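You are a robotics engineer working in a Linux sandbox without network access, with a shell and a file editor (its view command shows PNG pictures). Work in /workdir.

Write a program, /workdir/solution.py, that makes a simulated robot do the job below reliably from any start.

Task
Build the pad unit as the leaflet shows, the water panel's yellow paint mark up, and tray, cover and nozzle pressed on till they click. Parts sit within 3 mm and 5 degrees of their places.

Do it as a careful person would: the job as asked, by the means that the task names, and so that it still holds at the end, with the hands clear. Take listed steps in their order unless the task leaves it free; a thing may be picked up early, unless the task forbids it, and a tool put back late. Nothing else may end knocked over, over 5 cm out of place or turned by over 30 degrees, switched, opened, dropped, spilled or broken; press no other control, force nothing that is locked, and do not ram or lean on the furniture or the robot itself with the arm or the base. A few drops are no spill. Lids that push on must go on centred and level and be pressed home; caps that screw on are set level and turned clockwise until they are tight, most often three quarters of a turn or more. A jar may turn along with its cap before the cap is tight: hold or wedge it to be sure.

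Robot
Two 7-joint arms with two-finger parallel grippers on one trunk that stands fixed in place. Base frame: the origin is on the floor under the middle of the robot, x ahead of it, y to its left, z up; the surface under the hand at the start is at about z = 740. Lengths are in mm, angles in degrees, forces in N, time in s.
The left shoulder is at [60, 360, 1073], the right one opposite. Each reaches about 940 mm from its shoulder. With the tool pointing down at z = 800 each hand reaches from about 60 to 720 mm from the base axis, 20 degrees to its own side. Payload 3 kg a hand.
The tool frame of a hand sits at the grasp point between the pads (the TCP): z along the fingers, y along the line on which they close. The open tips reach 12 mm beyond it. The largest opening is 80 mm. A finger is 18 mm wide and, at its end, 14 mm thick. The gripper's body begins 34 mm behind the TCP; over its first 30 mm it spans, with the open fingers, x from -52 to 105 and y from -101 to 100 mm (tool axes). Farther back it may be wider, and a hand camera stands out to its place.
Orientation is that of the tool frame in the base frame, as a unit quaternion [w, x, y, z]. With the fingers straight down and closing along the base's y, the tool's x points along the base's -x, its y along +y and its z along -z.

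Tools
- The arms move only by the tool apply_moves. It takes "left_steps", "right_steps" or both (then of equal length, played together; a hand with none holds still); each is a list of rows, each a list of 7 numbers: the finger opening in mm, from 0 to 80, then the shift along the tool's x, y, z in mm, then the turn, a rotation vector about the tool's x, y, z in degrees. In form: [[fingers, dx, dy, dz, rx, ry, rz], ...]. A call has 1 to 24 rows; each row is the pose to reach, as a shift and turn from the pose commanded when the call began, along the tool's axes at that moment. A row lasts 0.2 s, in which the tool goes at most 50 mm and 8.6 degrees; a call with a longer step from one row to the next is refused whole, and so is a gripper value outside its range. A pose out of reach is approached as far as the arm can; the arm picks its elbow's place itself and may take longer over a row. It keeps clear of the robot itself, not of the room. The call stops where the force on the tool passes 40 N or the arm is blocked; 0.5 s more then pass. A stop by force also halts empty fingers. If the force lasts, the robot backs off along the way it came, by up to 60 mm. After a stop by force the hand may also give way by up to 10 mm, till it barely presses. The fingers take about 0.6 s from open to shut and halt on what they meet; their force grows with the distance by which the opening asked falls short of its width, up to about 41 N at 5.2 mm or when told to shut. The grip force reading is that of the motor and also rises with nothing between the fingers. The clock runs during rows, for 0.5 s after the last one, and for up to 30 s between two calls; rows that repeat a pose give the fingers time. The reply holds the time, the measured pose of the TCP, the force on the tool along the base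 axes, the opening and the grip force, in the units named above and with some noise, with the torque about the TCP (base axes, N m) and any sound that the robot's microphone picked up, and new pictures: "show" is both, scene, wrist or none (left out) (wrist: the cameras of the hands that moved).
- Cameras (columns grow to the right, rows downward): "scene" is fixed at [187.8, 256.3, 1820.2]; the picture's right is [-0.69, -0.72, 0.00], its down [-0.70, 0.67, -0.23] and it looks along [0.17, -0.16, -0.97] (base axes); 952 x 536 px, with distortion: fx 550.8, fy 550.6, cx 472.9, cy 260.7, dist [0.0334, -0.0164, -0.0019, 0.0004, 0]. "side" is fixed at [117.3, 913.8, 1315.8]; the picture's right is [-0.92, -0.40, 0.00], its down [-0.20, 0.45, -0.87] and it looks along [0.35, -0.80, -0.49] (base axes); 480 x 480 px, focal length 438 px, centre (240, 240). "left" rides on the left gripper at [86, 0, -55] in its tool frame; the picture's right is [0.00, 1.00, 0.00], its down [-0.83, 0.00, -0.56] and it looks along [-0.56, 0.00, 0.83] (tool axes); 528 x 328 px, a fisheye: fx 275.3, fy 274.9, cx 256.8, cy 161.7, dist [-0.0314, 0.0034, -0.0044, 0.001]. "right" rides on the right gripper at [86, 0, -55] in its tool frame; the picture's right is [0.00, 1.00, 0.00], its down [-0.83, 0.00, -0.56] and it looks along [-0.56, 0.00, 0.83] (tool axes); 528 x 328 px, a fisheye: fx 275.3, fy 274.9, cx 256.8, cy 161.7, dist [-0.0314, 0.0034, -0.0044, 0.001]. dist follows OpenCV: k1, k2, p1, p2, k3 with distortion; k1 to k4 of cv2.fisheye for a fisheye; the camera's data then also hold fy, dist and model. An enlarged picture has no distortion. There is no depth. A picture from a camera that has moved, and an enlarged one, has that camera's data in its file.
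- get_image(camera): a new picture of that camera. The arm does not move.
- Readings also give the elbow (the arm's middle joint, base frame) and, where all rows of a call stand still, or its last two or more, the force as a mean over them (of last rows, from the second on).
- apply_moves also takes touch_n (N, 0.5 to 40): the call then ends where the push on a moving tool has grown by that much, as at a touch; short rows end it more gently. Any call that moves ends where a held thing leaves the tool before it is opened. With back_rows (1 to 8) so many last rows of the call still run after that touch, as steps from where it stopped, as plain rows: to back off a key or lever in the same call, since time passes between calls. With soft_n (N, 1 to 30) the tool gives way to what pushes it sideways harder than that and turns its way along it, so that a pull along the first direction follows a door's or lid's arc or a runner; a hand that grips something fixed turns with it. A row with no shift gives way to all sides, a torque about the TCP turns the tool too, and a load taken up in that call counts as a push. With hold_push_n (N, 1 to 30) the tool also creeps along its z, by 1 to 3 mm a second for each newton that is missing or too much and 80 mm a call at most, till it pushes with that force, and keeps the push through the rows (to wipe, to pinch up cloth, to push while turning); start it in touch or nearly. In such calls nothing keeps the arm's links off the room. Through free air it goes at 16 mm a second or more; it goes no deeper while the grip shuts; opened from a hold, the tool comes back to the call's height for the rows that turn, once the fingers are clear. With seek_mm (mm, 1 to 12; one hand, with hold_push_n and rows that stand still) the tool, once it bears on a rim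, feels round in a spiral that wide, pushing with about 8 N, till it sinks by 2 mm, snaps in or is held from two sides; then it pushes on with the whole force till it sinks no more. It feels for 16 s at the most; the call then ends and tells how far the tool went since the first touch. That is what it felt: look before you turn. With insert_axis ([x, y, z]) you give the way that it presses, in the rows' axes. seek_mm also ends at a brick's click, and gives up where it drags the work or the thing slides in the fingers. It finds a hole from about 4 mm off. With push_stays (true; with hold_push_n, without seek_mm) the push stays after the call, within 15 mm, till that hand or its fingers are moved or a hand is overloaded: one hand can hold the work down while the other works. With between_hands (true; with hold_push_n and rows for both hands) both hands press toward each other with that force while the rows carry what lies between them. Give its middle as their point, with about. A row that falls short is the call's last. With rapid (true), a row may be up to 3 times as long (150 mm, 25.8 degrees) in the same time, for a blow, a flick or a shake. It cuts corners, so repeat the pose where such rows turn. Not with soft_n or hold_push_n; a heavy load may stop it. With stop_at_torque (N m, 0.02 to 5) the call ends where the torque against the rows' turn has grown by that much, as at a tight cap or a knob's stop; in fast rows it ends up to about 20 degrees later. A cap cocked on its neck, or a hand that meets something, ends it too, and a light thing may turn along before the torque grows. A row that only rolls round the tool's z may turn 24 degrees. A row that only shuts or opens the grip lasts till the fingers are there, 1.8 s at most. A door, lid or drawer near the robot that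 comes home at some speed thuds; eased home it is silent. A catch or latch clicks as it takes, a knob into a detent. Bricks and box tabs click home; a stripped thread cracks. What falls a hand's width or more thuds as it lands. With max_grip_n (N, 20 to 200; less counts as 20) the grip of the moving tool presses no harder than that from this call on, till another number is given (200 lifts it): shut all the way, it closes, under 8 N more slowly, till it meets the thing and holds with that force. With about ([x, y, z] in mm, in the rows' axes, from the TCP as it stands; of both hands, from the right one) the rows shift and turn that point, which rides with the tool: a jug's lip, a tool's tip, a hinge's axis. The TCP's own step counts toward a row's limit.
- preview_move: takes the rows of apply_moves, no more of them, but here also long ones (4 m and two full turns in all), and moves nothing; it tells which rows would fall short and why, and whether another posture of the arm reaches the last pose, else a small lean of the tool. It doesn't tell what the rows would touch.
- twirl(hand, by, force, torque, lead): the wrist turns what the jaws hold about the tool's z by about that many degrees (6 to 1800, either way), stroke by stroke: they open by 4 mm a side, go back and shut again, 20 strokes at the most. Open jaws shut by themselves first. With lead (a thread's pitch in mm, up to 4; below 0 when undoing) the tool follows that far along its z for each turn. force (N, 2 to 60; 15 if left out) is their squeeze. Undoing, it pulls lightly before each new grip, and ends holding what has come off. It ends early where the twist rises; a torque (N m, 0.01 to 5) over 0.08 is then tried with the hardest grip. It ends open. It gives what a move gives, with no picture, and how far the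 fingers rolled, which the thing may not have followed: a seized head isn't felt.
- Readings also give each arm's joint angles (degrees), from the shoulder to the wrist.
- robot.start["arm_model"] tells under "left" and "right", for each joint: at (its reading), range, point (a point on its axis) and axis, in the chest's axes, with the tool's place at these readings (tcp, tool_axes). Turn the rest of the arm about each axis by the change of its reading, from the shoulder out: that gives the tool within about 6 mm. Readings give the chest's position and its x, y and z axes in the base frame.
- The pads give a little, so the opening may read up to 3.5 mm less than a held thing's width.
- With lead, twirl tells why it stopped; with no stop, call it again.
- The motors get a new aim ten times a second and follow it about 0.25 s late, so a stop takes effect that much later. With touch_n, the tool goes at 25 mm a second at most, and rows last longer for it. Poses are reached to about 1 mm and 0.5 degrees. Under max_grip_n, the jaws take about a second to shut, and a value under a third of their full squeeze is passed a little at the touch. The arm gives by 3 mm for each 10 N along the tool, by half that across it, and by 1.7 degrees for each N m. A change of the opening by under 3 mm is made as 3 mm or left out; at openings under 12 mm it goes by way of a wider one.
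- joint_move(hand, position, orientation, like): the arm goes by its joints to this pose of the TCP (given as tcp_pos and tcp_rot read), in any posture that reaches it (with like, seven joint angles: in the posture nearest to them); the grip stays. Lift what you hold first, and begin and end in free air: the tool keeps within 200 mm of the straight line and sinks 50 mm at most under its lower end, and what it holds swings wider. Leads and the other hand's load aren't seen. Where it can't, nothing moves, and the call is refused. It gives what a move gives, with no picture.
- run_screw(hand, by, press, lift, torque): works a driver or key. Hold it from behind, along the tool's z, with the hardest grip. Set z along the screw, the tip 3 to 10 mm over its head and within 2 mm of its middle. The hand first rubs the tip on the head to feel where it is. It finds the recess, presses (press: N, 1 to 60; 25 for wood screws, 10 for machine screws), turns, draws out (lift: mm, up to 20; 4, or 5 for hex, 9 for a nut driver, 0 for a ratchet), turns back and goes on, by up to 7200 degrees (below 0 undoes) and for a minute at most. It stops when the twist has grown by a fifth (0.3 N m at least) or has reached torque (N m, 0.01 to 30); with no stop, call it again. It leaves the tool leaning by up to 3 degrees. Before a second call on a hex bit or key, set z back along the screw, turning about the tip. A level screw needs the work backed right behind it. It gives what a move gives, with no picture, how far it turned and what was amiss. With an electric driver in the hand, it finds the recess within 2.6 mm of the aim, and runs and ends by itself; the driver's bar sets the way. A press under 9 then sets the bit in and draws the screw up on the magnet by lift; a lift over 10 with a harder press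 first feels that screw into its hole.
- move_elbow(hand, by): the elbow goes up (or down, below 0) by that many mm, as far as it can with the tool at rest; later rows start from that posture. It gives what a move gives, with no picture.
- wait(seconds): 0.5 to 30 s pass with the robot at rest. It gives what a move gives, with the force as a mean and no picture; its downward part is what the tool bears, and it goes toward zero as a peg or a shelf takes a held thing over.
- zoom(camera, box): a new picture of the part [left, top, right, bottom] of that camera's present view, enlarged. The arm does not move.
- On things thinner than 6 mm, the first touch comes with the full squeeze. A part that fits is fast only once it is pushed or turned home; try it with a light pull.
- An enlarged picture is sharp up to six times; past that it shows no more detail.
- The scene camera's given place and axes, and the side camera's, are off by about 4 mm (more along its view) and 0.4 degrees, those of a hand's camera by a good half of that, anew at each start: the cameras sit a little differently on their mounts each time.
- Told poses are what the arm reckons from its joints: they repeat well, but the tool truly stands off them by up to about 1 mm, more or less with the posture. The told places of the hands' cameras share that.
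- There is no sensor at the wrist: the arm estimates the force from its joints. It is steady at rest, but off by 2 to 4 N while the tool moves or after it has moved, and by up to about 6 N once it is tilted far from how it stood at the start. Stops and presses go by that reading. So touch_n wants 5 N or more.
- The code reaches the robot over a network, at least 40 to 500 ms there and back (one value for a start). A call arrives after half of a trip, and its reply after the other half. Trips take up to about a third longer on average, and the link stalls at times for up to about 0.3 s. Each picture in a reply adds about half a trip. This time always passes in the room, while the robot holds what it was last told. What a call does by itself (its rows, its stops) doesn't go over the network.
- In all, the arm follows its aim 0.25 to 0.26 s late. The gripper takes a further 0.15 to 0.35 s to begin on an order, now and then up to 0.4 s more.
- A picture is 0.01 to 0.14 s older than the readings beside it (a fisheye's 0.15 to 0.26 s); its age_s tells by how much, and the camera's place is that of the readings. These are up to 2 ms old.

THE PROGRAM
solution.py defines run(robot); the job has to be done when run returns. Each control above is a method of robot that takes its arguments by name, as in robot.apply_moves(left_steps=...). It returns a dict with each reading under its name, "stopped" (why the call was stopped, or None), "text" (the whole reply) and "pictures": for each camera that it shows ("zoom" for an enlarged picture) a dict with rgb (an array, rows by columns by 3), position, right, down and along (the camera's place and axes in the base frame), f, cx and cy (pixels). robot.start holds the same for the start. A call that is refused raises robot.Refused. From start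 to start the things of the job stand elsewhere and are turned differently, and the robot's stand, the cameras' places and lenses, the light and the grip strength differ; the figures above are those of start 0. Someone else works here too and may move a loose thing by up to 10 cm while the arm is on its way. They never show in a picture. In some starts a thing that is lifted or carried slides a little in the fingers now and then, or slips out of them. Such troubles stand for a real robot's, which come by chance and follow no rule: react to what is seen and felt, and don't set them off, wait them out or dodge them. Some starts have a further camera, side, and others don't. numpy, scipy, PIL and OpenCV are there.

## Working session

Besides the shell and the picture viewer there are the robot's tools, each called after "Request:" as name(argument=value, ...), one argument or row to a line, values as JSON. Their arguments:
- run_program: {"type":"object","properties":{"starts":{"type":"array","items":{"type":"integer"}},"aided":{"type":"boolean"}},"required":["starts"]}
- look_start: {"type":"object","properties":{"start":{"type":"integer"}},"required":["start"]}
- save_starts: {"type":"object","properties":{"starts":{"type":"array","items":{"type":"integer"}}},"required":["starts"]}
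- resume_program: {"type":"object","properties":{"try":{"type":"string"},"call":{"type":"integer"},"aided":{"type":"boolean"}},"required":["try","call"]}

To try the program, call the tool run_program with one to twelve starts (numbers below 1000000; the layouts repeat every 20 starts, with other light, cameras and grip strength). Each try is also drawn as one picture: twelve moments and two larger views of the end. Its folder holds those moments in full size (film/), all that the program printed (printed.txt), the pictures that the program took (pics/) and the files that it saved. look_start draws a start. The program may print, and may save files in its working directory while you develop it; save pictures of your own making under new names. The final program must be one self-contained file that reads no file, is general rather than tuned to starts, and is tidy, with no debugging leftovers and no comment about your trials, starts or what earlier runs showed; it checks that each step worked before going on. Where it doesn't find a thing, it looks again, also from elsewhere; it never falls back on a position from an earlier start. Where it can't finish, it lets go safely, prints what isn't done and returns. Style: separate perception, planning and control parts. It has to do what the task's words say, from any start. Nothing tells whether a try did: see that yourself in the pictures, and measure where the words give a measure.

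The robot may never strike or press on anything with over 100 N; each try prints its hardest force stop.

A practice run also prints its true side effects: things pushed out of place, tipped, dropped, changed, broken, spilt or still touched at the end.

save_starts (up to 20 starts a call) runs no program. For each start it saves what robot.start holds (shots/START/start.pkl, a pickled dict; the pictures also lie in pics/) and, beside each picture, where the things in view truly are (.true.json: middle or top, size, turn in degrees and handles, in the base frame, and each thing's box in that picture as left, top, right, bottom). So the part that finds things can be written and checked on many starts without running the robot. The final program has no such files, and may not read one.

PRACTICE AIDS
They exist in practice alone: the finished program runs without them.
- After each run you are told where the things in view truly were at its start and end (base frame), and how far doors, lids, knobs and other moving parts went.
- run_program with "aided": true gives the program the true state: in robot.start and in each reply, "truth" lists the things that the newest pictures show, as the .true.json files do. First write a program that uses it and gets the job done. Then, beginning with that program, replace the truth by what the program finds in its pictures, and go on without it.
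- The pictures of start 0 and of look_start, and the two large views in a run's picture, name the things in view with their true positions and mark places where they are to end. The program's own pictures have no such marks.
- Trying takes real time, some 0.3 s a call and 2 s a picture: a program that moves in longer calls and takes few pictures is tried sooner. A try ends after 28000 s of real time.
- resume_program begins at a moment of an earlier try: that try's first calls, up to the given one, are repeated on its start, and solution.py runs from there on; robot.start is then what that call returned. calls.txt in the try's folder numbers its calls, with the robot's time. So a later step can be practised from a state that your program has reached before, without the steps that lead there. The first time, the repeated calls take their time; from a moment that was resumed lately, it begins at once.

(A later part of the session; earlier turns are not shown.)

```bash
cd /workdir && cat src/38_world.py src/42_fit.py src/44_search.py
```

```text
# ==================================================================================================
# Perception: what is believed
# ==================================================================================================

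def spread(mm, degrees):
    """The covariance of a pose; each of the two is one number or three, in the pose's own axes."""
    return np.diag(np.r_[np.broadcast_to(mm, 3), np.broadcast_to(degrees, 3)].astype(float) ** 2)


def adjoint(T):
    """Takes a small motion in the axes of T to the axes in which T is given."""
    R, lever = T[:3, :3], np.cross(np.eye(3), T[:3, 3])
    return np.block([[R, np.radians(1) * lever @ R], [np.zeros((3, 3)), R]])


class World:
    """The poses of parts, hands and cameras, with the covariance of all their errors together.

    A thing may ride on a carrier: a part or a camera on a hand, a hand on its told pose. What one
    picture shows of two things thus tells how they stand to each other, whatever the camera's error."""

    def __init__(self):
        self.local, self.carrier, self.slot = {}, {}, {}
        self.covariance = np.zeros((0, 0))
        self.mounted = []

    def __contains__(self, key):
        return key in self.local

    def __getitem__(self, key):
        carrier = self.carrier.get(key)
        return self.local[key] if carrier is None else self[carrier] @ self.local[key]

    def copy(self):
        other = World()
        other.take_over(self)
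        return other

    def take_over(self, other):
        for name, value in vars(other).items():
            setattr(self, name, value.copy())

    def place(self, key, T, covariance, carrier=None):
        """Starts afresh with a thing; T is its pose on its carrier."""
        if key not in self.slot:
            self.slot[key] = slice(len(self.covariance), len(self.covariance) + 6)
            self.covariance = np.pad(self.covariance, (0, 6))
        own = self.slot[key]
        self.covariance[own], self.covariance[:, own] = 0, 0
        self.covariance[own, own] = covariance
        self.local[key], self.carrier[key] = T, carrier

    def forget(self, key):
        self.local.pop(key, None)
        self.carrier.pop(key, None)

    def loosen(self, keys, covariance, frame):
        """Allows for these things having moved together, by a covariance about the given frame."""
        moves = np.zeros((len(self.covariance), 6))
        for key in keys:
            moves[self.slot[key]] = adjoint(inv(self[key]) @ frame)
        self.covariance += moves @ covariance @ moves.T

    def suppose(self, part, T, covariance):
        """Starts afresh with a part at about this pose. All parts that are not held ride on the base."""
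        self.place(part, T if part is BASE else inv(self[BASE]) @ T, spread(0, 0), None if part is BASE else BASE)
        self.loosen([part], covariance, part.solids.at(T).middle)

    def fade(self, key, kept, covariance):
        """Keeps only a share of what is known of an error whose covariance is otherwise as given."""
        own = self.slot[key]
        self.local[key] = between(pose(), self.local[key], kept)
        self.covariance[own] *= kept
        self.covariance[:, own] *= kept
        self.covariance[own, own] += (1 - kept ** 2) * covariance

    def carry(self, key, carrier):
        """Hands a thing over to another carrier, where it is."""
        T, own, moves = self[key], self.slot[key], np.eye(len(self.covariance))
        for holder, sign in ((self.carrier[key], 1), (carrier, -1)):
            moves[own, self.slot[holder]] += sign * adjoint(inv(T) @ self[holder])
        self.covariance = moves @ self.covariance @ moves.T
        self.local[key], self.carrier[key] = inv(self[carrier]) @ T, carrier

    def correct(self, change):
        for key, own in self.slot.items():
            if key in self:
                self.local[key] = self.local[key] @ from_twist(change[own])

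    def slopes(self, key, points, ways):
        """How far points of a thing move along the given ways with each of the errors."""
        slopes = np.zeros((len(points), len(self.covariance)))
        while key in self.slot:
            T = self[key]
            levers = np.radians(np.cross(points - T[:3, 3], ways))
            slopes[:, self.slot[key]] = np.c_[ways @ T[:3, :3], levers @ T[:3, :3]]
            key = self.carrier[key]
        return slopes

    def offset_slopes(self, key, other, points):
        """The slopes of where these points of one thing are relative to another, along x, y and z."""
        points, ways = np.repeat(points, 3, 0), np.tile(np.eye(3), (len(points), 1))
        return self.slopes(key, points, ways) - self.slopes(other, points, ways)

    def doubt(self, key, other, points):
        """The largest standard deviations along x, y and z of these points, relative to another thing."""
        slopes = self.offset_slopes(key, other, points)
        return np.sqrt((slopes @ self.covariance * slopes).sum(1)).reshape(-1, 3).max(0)

    @property
    def parts(self):
        return [part for part in (BASE, *ORDER) if part in self]

    @property
    def board(self):
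        return self[BASE] @ inv(BASE_ON_BOARD)

    def seat(self, part):
        """Where the part belongs, as the part that bears it stands now."""
        support = SUPPORT[part] if SUPPORT[part] in self.mounted else BASE
        return self[support] @ inv(support.seat) @ part.seat

    def nearest_seat(self, part):
        return nearest_turn(part, self.seat(part), self[part])

    def feet_offsets(self, part):
        """How far the part's feet are from where they belong, in the seat's axes."""
        return apply(inv(self.nearest_seat(part)) @ self[part], part.feet) - part.feet

    def solids(self, without=()):
        things = (part.solids.at(self[part]) for part in self.parts if part not in without)
        return sum(things, BOARD_FIXTURES.at(self.board))


# ==================================================================================================
# Perception: fitting outlines to pictures
# ==================================================================================================

PEAKS = 5             # how many edges are kept along each search line
REACH = 32            # steps to each side along a search line


class Picture:
    """An enlarged, hence undistorted, picture, and the robot's body as it stood in it."""

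    def __init__(self, data, camera, screens):
        self.rgb, self.camera, self.screens = data["rgb"], camera, screens
        self.f, self.centre = data["f"], np.array([data["cx"], data["cy"]])
        self.size = np.array(self.rgb.shape[1::-1])
        self.logs = np.log(self.rgb.astype(np.float32) + 16)

    def project(self, view, points):
        local = (points - view[:3, 3]) @ view[:3, :3]
        return local[..., :2] / np.maximum(local[..., 2:], 1e-3) * self.f + self.centre

    def shows(self, pixels, margin=0):
        return ((pixels >= margin) & (pixels <= self.size - 1 - margin)).all(-1)

    def smoothed(self, step):
        return cv2.GaussianBlur(self.logs, (0, 0), 0.75 * step)

    def roughness(self, scale):
        """How much fine pattern there is about each pixel, at `scale` pixels to the millimetre."""
        grey = cv2.GaussianBlur(self.logs.mean(2), (0, 0), max(0.7, 0.25 * scale))
        slope = np.hypot(*np.gradient(grey)) * max(1.0, 0.35 * scale)
        return cv2.GaussianBlur(np.clip(slope / 0.045 - 0.25, 0, 1), (0, 0), max(1.2, 1.1 * scale))[..., None]


def model_error(outline):
    """How closely the true edges keep to an outline."""
    return 1.2 if outline.ragged else 0.25


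def look_up(image, pixels):
    grid = pixels.reshape(len(pixels), -1, 2).astype(np.float32)
    values = cv2.remap(image, grid, None, cv2.INTER_LINEAR, borderMode=cv2.BORDER_REPLICATE)
    return values.reshape(*pixels.shape[:-1], -1)


def visible_pieces(world, part, eye, screens):
    """The pieces of a part's outline that can be seen from the eye, the edge that each is on, and
    the side (1 or -1) on which the part lies where a piece is on its silhouette."""
    outline, T = part.outline, world[part]
    pieces, edge = outline.pieces(apply(inv(T), eye))
    pieces, body = apply(T, pieces), outline.body.at(T)
    middle = pieces[:, PIECE_POINTS // 2]
    aside = unit(np.cross(middle - eye, pieces[:, -1] - pieces[:, 0]))
    covered = [body.hide(eye, 2 * (middle + way * aside) - eye, 0).astype(int) for way in (1.2, -1.2)]
    side = covered[0] - covered[1]
    others = sum((other.outline.body.at(world[other]) for other in world.parts if other is not part), body + screens)
    seen = np.flatnonzero(side != 0 if outline.ragged else side == side)
    hidden = others.hide(eye, pieces[seen][:, [0, PIECE_POINTS // 2, -1]].reshape(-1, 3)).reshape(-1, 3)
    seen = seen[~hidden.any(1)]
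    return pieces[seen], edge[seen], side[seen]


@dataclass
class Readings:
    """For each piece of outline: what edges lie across it, and how it would move with each error."""

    slopes: np.ndarray       # pixels across the piece for each error of the world
    peaks: np.ndarray        # where the edges lie, in pixels from the piece
    strengths: np.ndarray
    clutter: np.ndarray      # how much edge strength there is to a pixel of search line
    width: np.ndarray        # how closely the true edge is expected
    chance: np.ndarray       # that it shows at all
    weight: np.ndarray       # less than 1, since the pieces of one edge share their errors
    owner: np.ndarray
    ways: np.ndarray         # the direction in the room that lies across the piece
    debug: np.ndarray  #D

    @staticmethod
    def joined(several):
        return Readings(*(np.concatenate(columns) for columns in zip(*(vars(one).values() for one in several))))

    def odds(self, moved, width, rows=slice(None)):
        """For pieces moved so far, how well each edge explains them, against none doing so."""
        off = (self.peaks[rows] - moved[..., None]) / width[..., None]
        scale = self.chance[rows] / (1 - self.chance[rows]) / (2.5 * width * self.clutter[rows])
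        return self.strengths[rows] * scale[..., None] * np.exp(-0.5 * off ** 2)


def read_edges(world, picture, part, covariance):
    """Searches across each visible piece of the part's outline, as far as the covariance asks."""
    view, outline = world[picture.camera], part.outline
    pieces, edge, side = visible_pieces(world, part, view[:3, 3], picture.screens)
    pixels = picture.project(view, pieces)
    usable = picture.shows(pixels, 3).all(1) & (np.linalg.norm(pixels[:, -1] - pixels[:, 0], axis=1) > 3)
    pieces, pixels, edge, side = (values[usable] for values in (pieces, pixels, edge, side))
    length = np.linalg.norm(pixels[:, -1] - pixels[:, 0], axis=1)
    normals = unit(np.gradient(pixels, axis=1))[..., ::-1] * [-1, 1]
    middle, normal = pixels[:, PIECE_POINTS // 2], normals[:, PIECE_POINTS // 2]
    offsets = middle[None] - middle[:, None]
    crowded = ((np.abs(normal @ normal.T) > 0.97) & (np.abs((offsets * normal[:, None]).sum(2)) < 2.5)
               & (np.linalg.norm(offsets, axis=2) < 0.7 * length[:, None] + 2.5) & (edge != edge[:, None])).any(1)
    keep = (side != 0) | ~crowded
    if keep.sum() < 3:
        return None
    points, pixels, normals, normal, edge, side, length = (
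        values[keep] for values in (pieces[:, PIECE_POINTS // 2], pixels, normals, normal, edge, side, length))

    local = apply(inv(view), points)
    scale = picture.f / local[:, 2]
    ways = np.c_[normal, -(normal * local[:, :2]).sum(1) / local[:, 2]] * scale[:, None] @ view[:3, :3].T
    slopes = world.slopes(part, points, ways) - world.slopes(picture.camera, points, ways)
    reach = 3 * np.sqrt((slopes @ covariance * slopes).sum(1)) + 5
    step = max(1.0, np.percentile(reach, 80) / REACH, np.median(scale) * (0.5 if outline.ragged else 0.15))

    lines = pixels[:, None] + step * np.arange(-REACH - 1, REACH + 2)[:, None, None] * normals[:, None]
    if outline.ragged:
        profile = look_up(picture.roughness(np.median(scale)), lines).mean(2)
        response = (profile[:, 2:, 0] - profile[:, :-2, 0]).clip(*np.where(side > 0, [[0], [9]], [[-9], [0]])[..., None])
        response = np.abs(response) / step * max(1.2, 1.1 * np.median(scale)) * 0.3
    else:
        profile = look_up(picture.smoothed(step), lines).mean(2)
        change = (profile[:, 2:] - profile[:, :-2]) / 2
        response = np.sqrt((change ** 2).mean(2))
        response *= np.where(change.mean(2) * (side * outline.tone)[:, None] < 0, 0.3, 1)
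    before, here, after = response[:, :-2], response[:, 1:-1], response[:, 2:]
    floor = np.maximum(0.008, 2.5 * np.percentile(response, 25, axis=1, keepdims=True))
    strength = np.where((here > before) & (here >= after) & (here > floor), here / (here + 0.05), 0)
    place = step * (np.arange(1 - REACH, REACH) + 0.5 * (before - after) / np.minimum(before - 2 * here + after, -1e-9))
    near = np.abs(np.arange(1 - REACH, REACH) * step) < np.maximum(reach, 10 * step)[:, None]
    best = np.argsort(-strength * near, axis=1)[:, :PEAKS]
    clutter = ((strength * near).sum(1) + 0.6) / near.sum(1) / step
    width = np.hypot(0.45 * step, scale * model_error(outline))
    weight = np.bincount(edge)[edge] ** -0.5 * np.minimum(length / 12, 1) * np.where(side != 0, 1, 0.5)
    return Readings(slopes, np.take_along_axis(np.where(strength > 0, place, 0), best, 1),
                    np.take_along_axis(strength * near, best, 1), clutter, width, np.where(side != 0, 0.85, 0.55),
                    weight, np.full(len(edge), part), unit(ways),
                    np.c_[edge, side, pixels[:, 0], pixels[:, -1], normal, ways @ world[part][:3, :3], apply(inv(world[part]), points)],  #D
                    )


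def sample_matches(readings, covariance, random, count=400):
    """Likely errors, found by matching piece after piece in many ways at once (a particle filter)."""
    errors, covariance, weights = np.zeros((count, len(covariance))), covariance.copy(), np.ones(count)
    promise = readings.strengths.max(1) * readings.chance / readings.clutter * readings.weight ** 0.5
    for row in np.argsort(-promise * random.uniform(0.3, 1, len(promise)))[:150]:
        gain = covariance @ readings.slopes[row]
        variance = gain @ readings.slopes[row] + (1.5 * readings.width[row]) ** 2
        moved = errors @ readings.slopes[row]
        odds = np.c_[readings.odds(moved, np.sqrt(variance), row), np.ones(count)].cumsum(1)
        choice = (odds < random.uniform(0, odds[:, -1])[:, None]).sum(1)
        surprise = np.where(choice < PEAKS, readings.peaks[row, choice % PEAKS] - moved,
                            random.normal(0, np.sqrt(variance), count))
        errors += np.outer(surprise, gain / variance)
        covariance -= np.outer(gain, gain / variance)
        weights *= odds[:, -1] ** 0.5
        weights /= weights.sum()
        if (weights ** 2).sum() > 2.5 / count:
            errors, weights = errors[random.choice(count, count, p=weights)], np.ones(count)
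    return errors[random.choice(count, 6, p=weights / weights.sum())]


def polish(readings, covariance, so_far, error):
    """The nearest best error by reweighted least squares, its covariance and its score.

    The readings were taken with the error `so_far` already allowed for."""
    slopes = readings.slopes
    for blur in (1.6, 1.3, 1, 1, 1, 1):
        odds = readings.odds(slopes @ (error - so_far), blur * readings.width)
        total = odds.sum(1)
        target = (odds * readings.peaks).sum(1) / np.maximum(total, 1e-12) + slopes @ so_far
        weighted = slopes.T * (total / (1 + total) * readings.weight / readings.width ** 2)
        shrink = np.linalg.inv(np.eye(len(covariance)) + covariance @ weighted @ slopes)
        error = shrink @ covariance @ weighted @ target
    surprise = error @ weighted @ (target - slopes @ error)
    return error, shrink @ covariance, readings.weight @ np.log1p(total) - surprise / 2, total


def share_found(readings, found, part):
    """The share of a part's edges that were found. The direction that is worst borne out counts for
    half, since a part that has slid along its length still matches on its long sides."""
    own = readings.owner == part
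    weight, ways = (readings.weight * readings.chance)[own], readings.ways[own]
    overall = weight @ found[own] / (weight.sum() + 0.5)
    directional = np.linalg.solve(ways.T * weight @ ways + np.eye(3) / 2,
                                  ways.T * weight * found[own] @ ways + overall * np.eye(3) / 2)
    DEV.setdefault('share', {})[part.name] = (round(float(overall), 2), round(float(np.linalg.eigvals(directional).real.min()), 2), round(float(weight.sum())))  #D
    return (overall + np.linalg.eigvals(directional).real.min()) / 2


def fit(world, pictures, parts):
    """The world as it is in the light of these pictures, and the share of each part's edges found."""
    error, covariance, random = np.zeros(len(world.covariance)), world.covariance, np.random.default_rng(0)
    trial, support = world.copy(), dict.fromkeys(parts, 0.0)
    for search in (True, True, False):
        found = [read_edges(trial, picture, part, covariance) for picture in pictures for part in parts]
        if not any(found):
            break
        readings = Readings.joined(filter(None, found))
        starts = [error, *(error + sample_matches(readings, covariance, random) if search else ())]
        error, left, _, odds = max((polish(readings, world.covariance, error, start) for start in starts),
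                                   key=lambda result: result[2])
        covariance = 4 * left + 0.03 * covariance
        trial = world.copy()
        trial.correct(error)
        trial.covariance = (left + left.T) / 2
        support = {part: share_found(readings, odds / (1 + odds), part) for part in parts}
        DEV['fit'] = (found, readings, odds)  #D
    return trial, support


def foresee(world, view, screens, parts):
    """The world with the covariance that it would have after a picture of these parts from this pose."""
    trial, eye = world.copy(), view[:3, 3]
    trial.place("trial camera", view, spread(1, 0.2))
    known = np.zeros_like(trial.covariance)
    for part in parts:
        pieces, edge, side = visible_pieces(world, part, eye, screens)
        points = pieces[:, PIECE_POINTS // 2]
        rays, local = points - eye, apply(inv(view), points)
        ways = np.cross(unit(rays), pieces[:, -1] - pieces[:, 0])
        distance = np.linalg.norm(rays, axis=1)
        weight = (np.bincount(edge)[edge] ** -0.5 * np.where(side != 0, 0.8, 0.2)
                  * np.minimum(np.linalg.norm(ways, axis=1) * 50 / distance, 1)
                  * (np.abs(local[:, :2]).max(1) < 0.8 * local[:, 2]))
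        slopes = trial.slopes(part, points, unit(ways)) - trial.slopes("trial camera", points, unit(ways))
        known += slopes.T * weight / (model_error(part.outline) ** 2 + (distance / 1000) ** 2) @ slopes
    trial.covariance = np.linalg.solve(np.eye(len(known)) + trial.covariance @ known, trial.covariance)
    return trial


# ==================================================================================================
# Perception: searching the bench by colour and rough shape
# ==================================================================================================

CELL = 3.0
GROUND = np.stack(np.meshgrid(np.arange(150, 900, CELL), np.arange(-680, 720, CELL), 0, indexing="ij"), 3)[:, :, 0]
SOFTNESS = np.array([0.3, 0.18, 0.06, 0.3])     # of the limits of a colour
LEAST_MATCH = 0.35


def tints(logs):
    red, green, blue = np.moveaxis(logs, -1, 0)
    return np.stack([(red + green + blue) / 3, red - blue, green - (red + blue) / 2], -1)


class Overview:
    """A picture of the bench, with its colours taken relative to the board's wood."""

    def __init__(self, world, picture):
        self.picture, self.view = picture, world[picture.camera]
        pixels = picture.project(self.view, GROUND + BOARD_TOP * Z)
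        own, shown = tints(picture.smoothed(1)), picture.shows(pixels)
        ground = look_up(own, pixels)
        if BASE in world:
            outside = BOARD.solids.at(world.board).distances((GROUND + BOARD_TOP * Z).reshape(-1, 3))
            self.off_board = outside.reshape(shown.shape).clip(0)
            wooden = shown & (self.off_board < 1)
        else:
            self.off_board = np.zeros(shown.shape)
            wooden = shown & (ground[..., WARM] > np.percentile(ground[..., WARM], 15) + 0.3)
        if wooden.sum() < 300:
            raise Trouble("the board is not in view")
        scale = picture.f / (self.view[2, 3] - BOARD_TOP)
        self.traits = np.dstack([own - np.median(ground[wooden], 0), picture.roughness(max(scale, 1.5))])

    def evidence(self, limits, height, known):
        """Over the ground: 1 where this colour shows at this height, -1 where another does, and 0 where
        the robot or one of the known solids is in the way."""
        inside = np.minimum(self.traits - limits[:, 0], limits[:, 1] - self.traits) / SOFTNESS
        fits = np.clip(inside + 0.5, 0, 1).prod(2).astype(np.float32)
        points, eye = GROUND + (BOARD_TOP + height) * Z, self.view[:3, 3]
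        pixels = self.picture.project(self.view, points)
        sparse = points[1::3, 1::3]
        beyond = eye + (sparse - eye) * (eye[2] - BOARD_TOP) / (eye[2] - BOARD_TOP - height)
        hidden = (self.picture.screens + known).hide(eye, beyond.reshape(-1, 3)).reshape(sparse.shape[:2])
        seen = cv2.resize(1 - hidden.astype(np.float32), GROUND.shape[1::-1]) * self.picture.shows(pixels)
        return (2 * look_up(fits, pixels)[..., 0] - 1) * seen


def stencil(body):
    """Weights that reward a colour on the body's footprint and punish it round about."""
    height = np.ptp(body.corners[:, 2])
    gap = 2 + 0.15 * min(height, 60)
    count = int((np.linalg.norm(body.corners[:, :2], axis=1).max() + gap + 15) / CELL)
    steps = np.arange(-count, count + 1) * CELL
    points = np.stack(np.meshgrid(steps, steps, -1, indexing="ij"), 3).reshape(-1, 3)
    footprint = body.hide(1e6 * Z, points, 0).reshape(len(steps), -1)
    away = ndimage.distance_transform_edt(~footprint) * CELL
    ring = (away > gap) & (away < gap + 13)
    return (footprint / footprint.sum() - 0.6 * ring / ring.sum()).astype(np.float32)


def guesses(overview, part, known, count):
    """The likeliest resting poses of a part by its colour, those on the board and the usual way up first."""
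    found = []
    for rest in part.rests:
        bias = -overview.off_board / 150 - (0 if rest is part.rests[0] else 0.1)
        body = part.outline.body.at(rest)
        top, weights = body.corners[:, 2].max(), stencil(body)
        evidence = np.mean([overview.evidence(part.outline.colour, top * share, known)
                            for share in ((0.25, 0.85) if top > 100 else (0.6,))], 0).astype(np.float32)
        period = 360 / len(part.turns) if abs(rest[2, 2]) > 0.9 else 360
        middle = (len(weights) // 2,) * 2
        for yaw in np.linspace(0, period, int(np.ceil(period / max(130 / middle[0], 1.5))), endpoint=False):
            turned = cv2.warpAffine(weights, cv2.getRotationMatrix2D(middle, yaw, 1), weights.shape)
            match = cv2.filter2D(evidence, -1, turned, borderType=cv2.BORDER_CONSTANT) + bias
            peaks = np.argwhere((match == cv2.dilate(match, np.ones((15, 15)))) & (match > LEAST_MATCH))
            found += [(match[i, j], shift(*GROUND[i, j] + BOARD_TOP * Z) @ turn(Z, yaw) @ rest) for i, j in peaks]
    best = []
    for _, T in sorted(found, key=lambda one: -one[0]):
        if not any(alike(part, either, other, 25, 35) for other in best for either in either_way(part, T)):
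            best.append(T)
            DEV.setdefault('match', []).append(round(float(_), 2))  #D
        if len(best) == count:
            break
    return best


def either_way(part, T):
    """The pose, and for a part whose ends differ by little, the same end for end."""
    middle = part.solids.at(T).middle
    return [T, middle @ turn(Z, 180) @ inv(middle) @ T] if part.outline.token else [T]


def distinction(world, picture, part, T):
    """How clearly the picture shows the token of a part at this pose; NaN if that place is not in view."""
    if not part.outline.token:
        return 0.0
    lines, tint = part.outline.token
    view, points = world[picture.camera], apply(T, lines)
    pixels = picture.project(view, points)
    if not picture.shows(pixels).all() or picture.screens.hide(view[:3, 3], points.reshape(-1, 3)).any():
        return np.nan
    return look_up(tints(picture.smoothed(2)), pixels)[..., tint].std(1).max()
```

```bash
cd /workdir && cat src/46_eyes.py src/50_planning.py
```

```text
# ==================================================================================================
# Perception: looking
# ==================================================================================================

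def flat(mm, degrees):
    """The covariance of a thing that may have moved on the board."""
    return spread((mm, mm, 0.3), (0.15, 0.15, degrees))


SCENE_ERROR = spread((4, 4, 12), 0.4)
MOUNT_ERROR = spread((1.4, 1.4, 2.5), 0.22)
SLIP = spread((2.5, 0.3, 2.5), (0.5, 3, 0.5))      # of a part in the fingers, in the tool's axes
LEAST_SUPPORT, GOOD_SUPPORT = 0.38, 0.6
BY_SIZE = (FRAME, PANEL, COVER, TRAY, STRAINER, NOZZLE)


class Eyes:
    """Takes pictures and brings the world into line with them."""

    def __init__(self, link, world, hands):
        self.link, self.world, self.hands = link, world, hands
        self.lenses = link.readings["pictures"]
        self.sureness = {}       # that a part's ends have been told apart rightly
        scene = self.lenses["scene"]
        world.place("scene", pose(scene["position"]) @ axes(scene["along"], np.array(scene["down"])), SCENE_ERROR)
        for hand in hands:
            world.place(hand.name, CAMERA_MOUNT, MOUNT_ERROR, hand.tool)

    def screens(self, camera):
        """What of the robot may be in a camera's way."""
        bodies = (gripper_solids(hand.width).at(hand.pose) if hand.name == camera else hand.solids() for hand in self.hands)
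        return sum(bodies, Solids()).grown(2)

    def size(self, camera):
        return np.array(self.lenses[camera]["rgb"].shape[1::-1], float)

    def pixels(self, camera, points):
        """Roughly where points lie in a camera's own picture, and the pixels to a millimetre there."""
        lens, local = self.lenses[camera], apply(inv(self.world[camera]), points)
        angle = np.arctan2(np.linalg.norm(local[:, :2], axis=1), local[:, 2])[:, None]
        radius = np.tan(angle.clip(0, 1.3)) if camera == "scene" else angle
        return (unit(local[:, :2]) * radius * lens["f"] + [lens["cx"], lens["cy"]],
                lens["f"] / np.linalg.norm(local, axis=1, keepdims=True))

    def frame(self, camera, points, margin):
        """The corners of the part of a camera's picture that holds these points."""
        pixels, scale = self.pixels(camera, points)
        low = (pixels - margin * scale - 5).min(0).clip(0, self.size(camera) - 40)
        return np.array([low, (pixels + margin * scale + 5).max(0).clip(low + 40, self.size(camera))])

    def picture(self, camera, frame):
        if not self.link.at_rest:
            self.link.call("wait", seconds=0.5)
        reply = self.link.call("zoom", camera=camera, box=np.ravel(frame).tolist())
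        return Picture(reply["pictures"]["zoom"], camera, self.screens(camera))

    def track(self, pictures, parts):
        """Fits the parts to the pictures, and returns those that show there."""
        while parts:
            trial, support = fit(self.world, pictures, parts)
            dev_fit(self, 'track', pictures, parts, trial, support)  #D
            found = [part for part in parts if support[part] >= LEAST_SUPPORT]
            if found == parts:
                self.world.take_over(trial)
                break
            parts = found
        return parts

    def calibrate(self, hand):
        """Finds how a hand's camera sits on its mount, from the finger pads in its picture."""
        pads = Part("pads", Solids(), pads_outline(hand.width))
        picture = self.picture(hand.name, self.frame(hand.name, pads.outline.body.at(hand.pose).corners, 6))
        picture.screens = Solids()
        self.world.place(pads, pose(), spread(0.1, 0), hand.tool)
        self.track([picture], [pads])
        self.world.forget(pads)

    def identify(self, camera, part, candidates):
        """Looks closely at guessed poses of a part, and keeps the one that its edges bear out."""
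        trials = []
        for guess in candidates:
            corners = part.solids.at(guess).corners
            mm, degrees = 6 + np.ptp(corners[:, 2]) / 30, 1 + 400 / np.linalg.norm(np.ptp(corners[:, :2], axis=0))
            picture = self.picture(camera, self.frame(camera, corners, 2 * mm))
            for T in either_way(part, guess):
                trial = self.world.copy()
                trial.suppose(part, T, flat(mm, degrees))
                DEV['prior'] = trial  #D
                trial, support = fit(trial, [picture], [part])
                dev_fit(self, 'identify', [picture], [part], trial, support)  #D
                clarity = np.nan_to_num(distinction(trial, picture, part, trial[part]))
                trials.append((clarity, support[part], trial, picture))
                log('   distinction %.3f' % trials[-1][0]) if part.outline.token else None  #D
            if max(support for _, support, *_ in trials) >= GOOD_SUPPORT:
                break
        needed = max([LEAST_SUPPORT] + [support - 0.15 for _, support, *_ in trials])
        trials = [trial for trial in trials if trial[1] >= needed]
        if trials:
            _, _, trial, picture = max(trials, key=lambda one: one[:2])
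            self.world.take_over(trial)
            self.sureness[part] = 0.0
            self.tell_ends(picture, part)
        return bool(trials)

    def tell_ends(self, picture, part):
        """Turns a lying part end for end if, by all pictures so far, its token is at the other end."""
        if part.outline.reversible:
            own, other = either_way(part, self.world[part])
            lead = distinction(self.world, picture, part, own) - distinction(self.world, picture, part, other)
            self.sureness[part] = self.sureness.get(part, 0.0) + np.nan_to_num(lead)
            log('   ends', part.name, '%.3f %.3f' % (lead, self.sureness[part]))  #D
            if self.sureness[part] < 0:
                self.sureness[part] *= -1
                self.world.suppose(part, other, flat(1, 1))

    def locate(self, camera, part):
        """Finds a lying part where it was, or nearly so. Tells whether it is there."""
        solids = part.solids.at(self.world[part])
        picture = self.picture(camera, self.frame(camera, solids.corners, 10))
        self.world.loosen([part], flat(3, 2), solids.middle)
        if not self.track([picture], [part]):
            return False
        self.tell_ends(picture, part)
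        return True

    def overview(self, camera):
        frame = [(0, 0), self.size(camera)]
        if BASE in self.world:
            frame = self.frame(camera, box(*BOARD_SIZE, (0, 100)).at(self.world.board).corners, 60)
        return Overview(self.world, self.picture(camera, frame))

    def find_base(self, camera):
        """Finds the board by its colour, and the base on it. Tells whether they are there."""
        boards = guesses(self.overview(camera), BOARD, Solids(), 2)
        return self.identify(camera, BASE, [nearest_turn(BOARD, board, pose()) @ BASE_ON_BOARD for board in boards])

    def survey(self, camera, parts):
        """Looks for these loose parts, where they were or anywhere else. Returns those not found."""
        missing = [part for part in BY_SIZE if part in parts and not (part in self.world and self.locate(camera, part))]
        overview = self.overview(camera) if missing else None
        for part in missing.copy():
            known = (other.outline.body.at(self.world[other]) for other in self.world.parts if other not in missing)
            if self.identify(camera, part, guesses(overview, part, sum(known, Solids()).grown(3), 3)):
                missing.remove(part)
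        return missing

    def register(self):
        """Finds with the hands' cameras where the board that the scene camera shows stands to the arms."""
        self.world.loosen(["scene", BASE], spread((12, 12, 0), (0, 0, 0.5)), self.world[BASE])
        whole = box(*BOARD_SIZE, (0, 260)).at(self.world.board)
        self.track(self.close_ups([hand.name for hand in self.hands], self.world.parts, [whole], 40), self.world.parts)

    def close_ups(self, cameras, parts, regions, margin):
        """Pictures of what each camera can see of the parts in the first region, and in the others
        where that shows them much larger."""
        pictures = []
        for camera in cameras:
            eye, screens, frames = self.world[camera][:3, 3], self.screens(camera), []
            points = np.concatenate([visible_pieces(self.world, part, eye, screens)[0][:, 0] for part in parts])
            pixels = self.pixels(camera, points)[0]
            points = points[((pixels > 0) & (pixels < self.size(camera))).all(1)]
            for region in regions:
                inside = points[region.distances(points).min(0) < 0]
                if len(inside) > 5:
                    frame = self.frame(camera, inside, margin)
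                    if not frames or np.ptp(frames[0], axis=0).max() > 1.7 * max(np.ptp(frame, axis=0).max(), 88):
                        frames.append(frame)
            pictures += [self.picture(camera, frame) for frame in frames]
        return pictures

    def inspect(self, cameras, part, motion, frame, in_unit=True):
        """Finds a part again that may have moved so about this frame, together with what is to bear it.

        Tells whether the part was seen."""
        T, bearers = self.world[part], bearers_of(part) if in_unit else []
        regions = [part.solids.grown(55 if in_unit else 5).at(T)]
        if in_unit and part.foot[1]:
            mouth = shift(z=part.depth) @ self.world.seat(part)
            regions += [box(50, 30, 35).at(mouth @ shift(0, end * part.foot[1], part.foot[2])) for end in (-1, 1)]
        pictures = self.close_ups(cameras, [part, *bearers], regions, 8)
        for bearer in bearers:
            self.world.loosen([bearer], spread((0.6, 0.6, 0), (0, 0, 0.2)) if bearer is BASE else spread(0.2, 0.15),
                              self.world[bearer])
        for scale in (1, 8):
            self.world.loosen([part], scale * motion, frame)
            if part in self.track(pictures, [part, *bearers]):
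                return True
        return False

    def judge_of_views(self, holder, helper):
        """A function that tells how much doubt a view from the helper would leave about the held part's feet."""
        part, trial = holder.load, self.world.copy()
        parts, screens = [part, *bearers_of(part)], holder.solids().grown(2)
        trial.loosen([part], SLIP, holder.pose)
        trial.loosen([SUPPORT[part]], flat(1, 0.3), trial[SUPPORT[part]])
        trial = foresee(trial, trial[holder.name], self.screens(holder.name), parts)
        feet = apply(trial[part], part.feet)
        return lambda view: np.linalg.norm(foresee(trial, view, screens, parts).doubt(part, SUPPORT[part], feet) * [1, 1, 0.3])


# ==================================================================================================
# Planning
# ==================================================================================================

LEAST_GAP = 2.0
ROOMY = 30.0          # a gap that counts as plenty
TRAVEL_GAP = 22.0     # the gap kept on the way
BACK_OFF = 80.0       # how far from a grasp the hand stops to look
HOVER = 35.0          # how far above the unit a part is lined up
SHORTLIST = 40        # how many candidates are worked out in full


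@dataclass
class Plan:
    hand: object
    grasp: Grasp
    cost: float
    pick: np.ndarray             # the posture before the grasp
    target: np.ndarray = None    # where the part is to go
    place: np.ndarray = None     # the posture above that place


def cheapest(plans):
    return min((plan for plan in plans if np.isfinite(plan.cost)), key=lambda plan: plan.cost, default=None)


class Planner:
    """Finds grasps, viewpoints and routes that keep the arms clear of everything."""

    def __init__(self, world, hands):
        self.world, self.hands = world, hands

    def obstacles(self, hand, without=(), other_arm=True):
        solids = ROBOT_STAND
        if BASE in self.world:
            solids += self.world.solids((*without, hand.load)) + KEEP_OUT.at(self.world.board)
        else:
            solids += box((250, 1200), 1200, (0, BOARD_TOP + 258))
        return solids + self.other(hand).solids() if other_arm else solids

    def other(self, hand):
        return next(other for other in self.hands if other is not hand)

    @staticmethod
    def link_clearance(arm, q, obstacles):
        """The least gap of the links from the elbow on, at each posture."""
        balls = arm.balls(q)[:, 3:].reshape(-1, 3)
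        return (obstacles.distances(balls).min(0).reshape(len(q), -1) - arm.RADII[3:]).min(1)

    def clearance(self, arm, q, moving, obstacles):
        return np.minimum(obstacles.clearance(moving, arm.forward(q)[0], ROOMY), self.link_clearance(arm, q, obstacles))

    @staticmethod
    def postures(arm, tools):
        """The easiest posture for each tool pose, and its margin."""
        seeds = [arm.middle + [0, 0, 0, 0, roll, 0, 0] for roll in (-60, 60)]
        q, margin = arm.solve(np.repeat(tools, 2, 0), np.tile(seeds, (len(tools), 1)), 30, easy=True)
        best = 2 * np.arange(len(tools)) + (arm.strain(q) + 25 / margin.clip(0.1, 35)).reshape(-1, 2).argmin(1)
        return q[best], margin[best]

    def strokes(self, arm, starts, ends, openings, obstacles):
        """The cost of each straight move of the tool, and the posture to begin it in."""
        starts, ends = np.array(starts), np.array(ends)
        stations = np.array([starts + (ends - starts) * share for share in (0, 0.5, 0.8, 1)])
        room, cost, first = np.full(len(ends), ROOMY), np.full(len(ends), np.inf), np.zeros((len(ends), 7))
        for T, opening in itertools.product(stations[::-1], np.unique(openings)):
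            same = (openings == opening) & (room > LEAST_GAP)
            room[same] = np.minimum(room[same], obstacles.clearance(closing_solids(opening), T[same], ROOMY))

        def weigh(which, start):
            q, margin, gap = start, np.inf, room[which]
            for T in stations:
                q, reached = arm.solve(T[which], q, 5)
                margin, gap = np.minimum(margin, reached), np.minimum(gap, self.link_clearance(arm, q, obstacles))
            total = 20 / gap.clip(0.1) + 25 / margin.clip(0.1, 35) + arm.strain(q) / 2
            better = (gap > LEAST_GAP) & (margin > 5) & (total < cost[which])
            cost[which[better]], first[which[better]] = total[better], start[better]
            return (margin > -90) & ((gap < room[which] - 3) | (margin < 20))

        free = np.flatnonzero(room > LEAST_GAP)
        if len(free):
            q = self.postures(arm, starts[free])[0]
            cramped = weigh(free, q)
            for angle in (-30, -15, 15, 30) if cramped.any() else ():
                weigh(free[cramped], arm.solve(starts[free[cramped]], arm.swivelled(q[cramped], angle))[0])
        return cost, first

    def grasp_costs(self, hand, grasps, places, obstacles, lift=None):
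        """The cost and the first posture for each grasp (rows) at each of the part's places (columns).

        The hand comes along its fingers to take the part, or from `lift` mm above to leave it."""
        stances = [grasp.stance(lift is None) for grasp in grasps]
        ends = (np.array(places) @ np.array([tool for tool, _ in stances])[:, None]).reshape(-1, 4, 4)
        starts = ends @ shift(z=-BACK_OFF) if lift is None else shift(z=lift) @ ends
        openings = np.repeat([opening for _, opening in stances], len(places))
        cost, q = self.strokes(hand.arm, starts, ends, openings, obstacles)
        return cost.reshape(len(grasps), -1), q.reshape(len(grasps), -1, 7)

    def equal_turns(self, part):
        """The turns that make no difference to the part as it stands."""
        upright = angle_between(self.world[part][:3, 2], Z) < 10
        return [turn(Z, angle) for angle in (part.turns if upright else (0,))]

    def transfer(self, part, grasps, targets, lift):
        """The best way to take the part from where it lies to one of the targets."""
        plans, here, turns = [], self.world[part], self.equal_turns(part)
        for hand in self.hands:
            obstacles = self.obstacles(hand, [part], other_arm=False)
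            pick, before = self.grasp_costs(hand, grasps, [here @ same for same in turns], obstacles)
            pick += [[grasp.cost] for grasp in grasps]
            best = np.transpose(np.unravel_index(pick.argsort(None)[:SHORTLIST], pick.shape))
            best = [(i, j) for i, j in best if np.isfinite(pick[i, j])]
            if best:
                turned = [replace(grasps[i], tool=turns[j] @ grasps[i].tool) for i, j in best]
                place, above = self.grasp_costs(hand, turned, targets, obstacles, lift)
                for (i, j), grasp, costs, postures in zip(best, turned, place, above):
                    costs = pick[i, j] + costs + np.abs(postures - before[i, j]).max(1) / 150
                    k = costs.argmin()
                    plans.append(Plan(hand, grasp, costs[k], before[i, j], targets[k], postures[k]))
                    plans[-1].parts = (grasp.cost, pick[i, j] - grasp.cost, costs[k] - pick[i, j])  #D
        return cheapest(plans)

    def reach(self, part, grasps, hands, other_arm, sink=0.0):
        """The best way to put a hand to a part where it is, and then to go down with it by `sink` mm."""
        plans, place = [], self.world[part]
        for hand in hands:
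            cost, q = self.grasp_costs(hand, grasps, [place], self.obstacles(hand, [part], other_arm))
            if sink:
                cost += self.grasp_costs(hand, grasps, [shift(z=-sink) @ place],
                                         self.obstacles(hand, [part], False), sink)[0]
            plans += [Plan(hand, grasp, cost[i, 0] + grasp.cost, q[i, 0]) for i, grasp in enumerate(grasps)]
        return cheapest(plans)

    def free_places(self, part, targets, lift):
        """Places on the board with room about them, from which the part is easily mounted."""
        here = self.world[part]
        lying = pose((0, 0, here[2, 3] - BOARD_TOP), here[:3, :3])
        places = np.array([shift(*apply(self.world.board, (x, y, 0))) @ turn(Z, angle) @ lying
                           for x in range(-120, 121, 40) for y in range(-360, 361, 40) for angle in range(0, 360, 45)])
        rim = box((170, 400), 600, (0, 99)).mirrored(X) + box(400, (420, 600), (0, 99)).mirrored(Y)
        on_board = rim.at(self.world.board).clearance(part.solids, places, 20) > 10
        room = self.world.solids([part]).clearance(part.solids, places, 90) * on_board
        way = np.linalg.norm(places[:, :3, 3] - here[:3, 3], axis=1)
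        places = [places[i] for i in np.argsort(way / 10 - room)[:2 * SHORTLIST] if room[i] > 15]
        if len(self.equal_turns(part)) > 8:
            return places
        cost = np.full(len(places), np.inf)
        for hand in self.hands if places else ():
            obstacles = self.obstacles(hand, [part], other_arm=False)
            mounting = self.grasp_costs(hand, part.grasps, targets, obstacles, lift)[0].min(1, keepdims=True)
            mounting += [[grasp.cost] for grasp in part.grasps]
            cost = np.minimum(cost, (self.grasp_costs(hand, part.grasps, places, obstacles)[0] + mounting).min(0))
        return [place for place, own in zip(places, cost) if own < cost.min() + 2]

    def viewpoints(self, hand, target, distances, elevations, judge, keep_clear=Solids()):
        """Postures from which the hand's camera looks at the target, the best first.

        `judge` gives the cost of a view by the camera's pose."""
        ways = [direction(heading, elevation) for heading in range(0, 360, 20) for elevation in elevations]
        tools = np.array([pose(target + way * distance) @ axes(-way, side * Z) @ turn(X, -8) @ inv(CAMERA_MOUNT)
                          for way in ways for distance in distances for side in (1, -1)])
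        obstacles, moving = self.obstacles(hand) + keep_clear, hand.tool_solids()
        cost, q = np.full(len(tools), np.inf), np.zeros((len(tools), 7))
        free = np.flatnonzero(obstacles.clearance(moving, tools, ROOMY) > TRAVEL_GAP + 5)
        if len(free):
            q[free], margin = self.postures(hand.arm, tools[free])
            good = (margin > 8) & (self.link_clearance(hand.arm, q[free], obstacles) > TRAVEL_GAP + 5)
            cost[free] = np.where(good, 25 / margin.clip(1, 35) + hand.arm.strain(q[free]), np.inf)
        easier = 2 * np.arange(len(cost) // 2) + cost.reshape(-1, 2).argmin(1)
        easier = easier[np.isfinite(cost[easier])]
        cost = cost[easier] + [judge(tool @ CAMERA_MOUNT) for tool in tools[easier]]
        log('views', hand.name, len(easier), [(np.round((tools[easier[i]] @ CAMERA_MOUNT)[:3, 3] - target).astype(int).tolist(), round(float(judge(tools[easier[i]] @ CAMERA_MOUNT)), 1), round(float(cost[i]), 1)) for i in cost.argsort()[:3]])  #D
        return q[easier[cost.argsort()]]

    def way_out(self, hand):
        """Where a short straight move takes the hand to be clear of things; None if it is clear."""
        obstacles, moving, here = self.obstacles(hand), hand.tool_solids(), hand.pose
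        if obstacles.clearance(moving, [here], ROOMY)[0] > TRAVEL_GAP:
            return None
        back = -here[:3, 2]
        ways = unit([back, Z, back + Z, back - X, Z - X, back + hand.side * Y])
        tools = np.array([shift(*way * length) @ here for way in ways for length in np.linspace(5, BACK_OFF, 8)])
        gaps = obstacles.clearance(moving, tools, ROOMY).reshape(len(ways), -1)
        reachable = hand.arm.solve(tools[7::8], hand.joints)[1] > 0
        merit = gaps.mean(1) + 10 * gaps.min(1).clip(max=LEAST_GAP) + 100 * reachable
        merit[0] += 8
        return tools[8 * merit.argmax() + 7]

    def route(self, hand, goal):
        """Postures from the present one to the goal, with free straight lines between them."""
        arm, obstacles, moving = hand.arm, self.obstacles(hand), hand.tool_solids()
        nodes = np.array([hand.joints, goal])
        ends = arm.forward(nodes)[0][:, :3, 3]
        at_ends = self.clearance(arm, nodes, moving, obstacles)

        def free(a, b):
            q = np.linspace(a, b, int(np.abs(a - b).max() / 2) + 3)
            away = np.linalg.norm(arm.forward(q)[0][:, None, :3, 3] - ends, axis=2)
            needed = np.minimum(TRAVEL_GAP, (at_ends - 1 - 0.2 * np.abs(at_ends) + 0.1 * away).min(1))
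            return (self.clearance(arm, q, moving, obstacles) >= needed).all()

        if free(*nodes):
            return nodes
        offsets = [shift(x, y * hand.side, z) for x in (0, -90, -180) for y in (0, 140) for z in (0, 60, 140, 240, 340)]
        seeds = np.linspace(*nodes, 5)
        detours = np.array([offset @ T for T in arm.forward(seeds)[0] for offset in offsets])
        q, margin = arm.solve(detours, np.repeat(seeds, len(offsets), 0), 20)
        nodes = np.r_[nodes, q[(margin > 5) & (self.clearance(arm, q, moving, obstacles) > TRAVEL_GAP)]]
        tips = arm.forward(nodes)[0][:, :3, 3]
        length = np.linalg.norm(tips[:, None] - tips, axis=2) + 2 * np.abs(nodes[:, None] - nodes).max(2) + 40
        queue, done = [(0.0, 0.0, [0])], set()
        for _ in range(2000):
            while queue and queue[0][2][-1] in done:
                heapq.heappop(queue)
            if not queue:
                break
            _, cost, path = heapq.heappop(queue)
            last = path[-1]
            if len(path) > 1 and not free(nodes[path[-2]], nodes[last]):
                continue
            if last == 1:
                return nodes[path]
            done.add(last)
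            for n in set(range(len(nodes))) - done:
                so_far = cost + length[last, n]
                heapq.heappush(queue, (so_far + 1.5 * length[n, 1] * (n != 1), so_far, path + [n]))
        log('route', at_ends, len(nodes), len(done), np.round(nodes[:2]))  #D
        raise Refusal(f"no free way for the {hand.name} hand")
```

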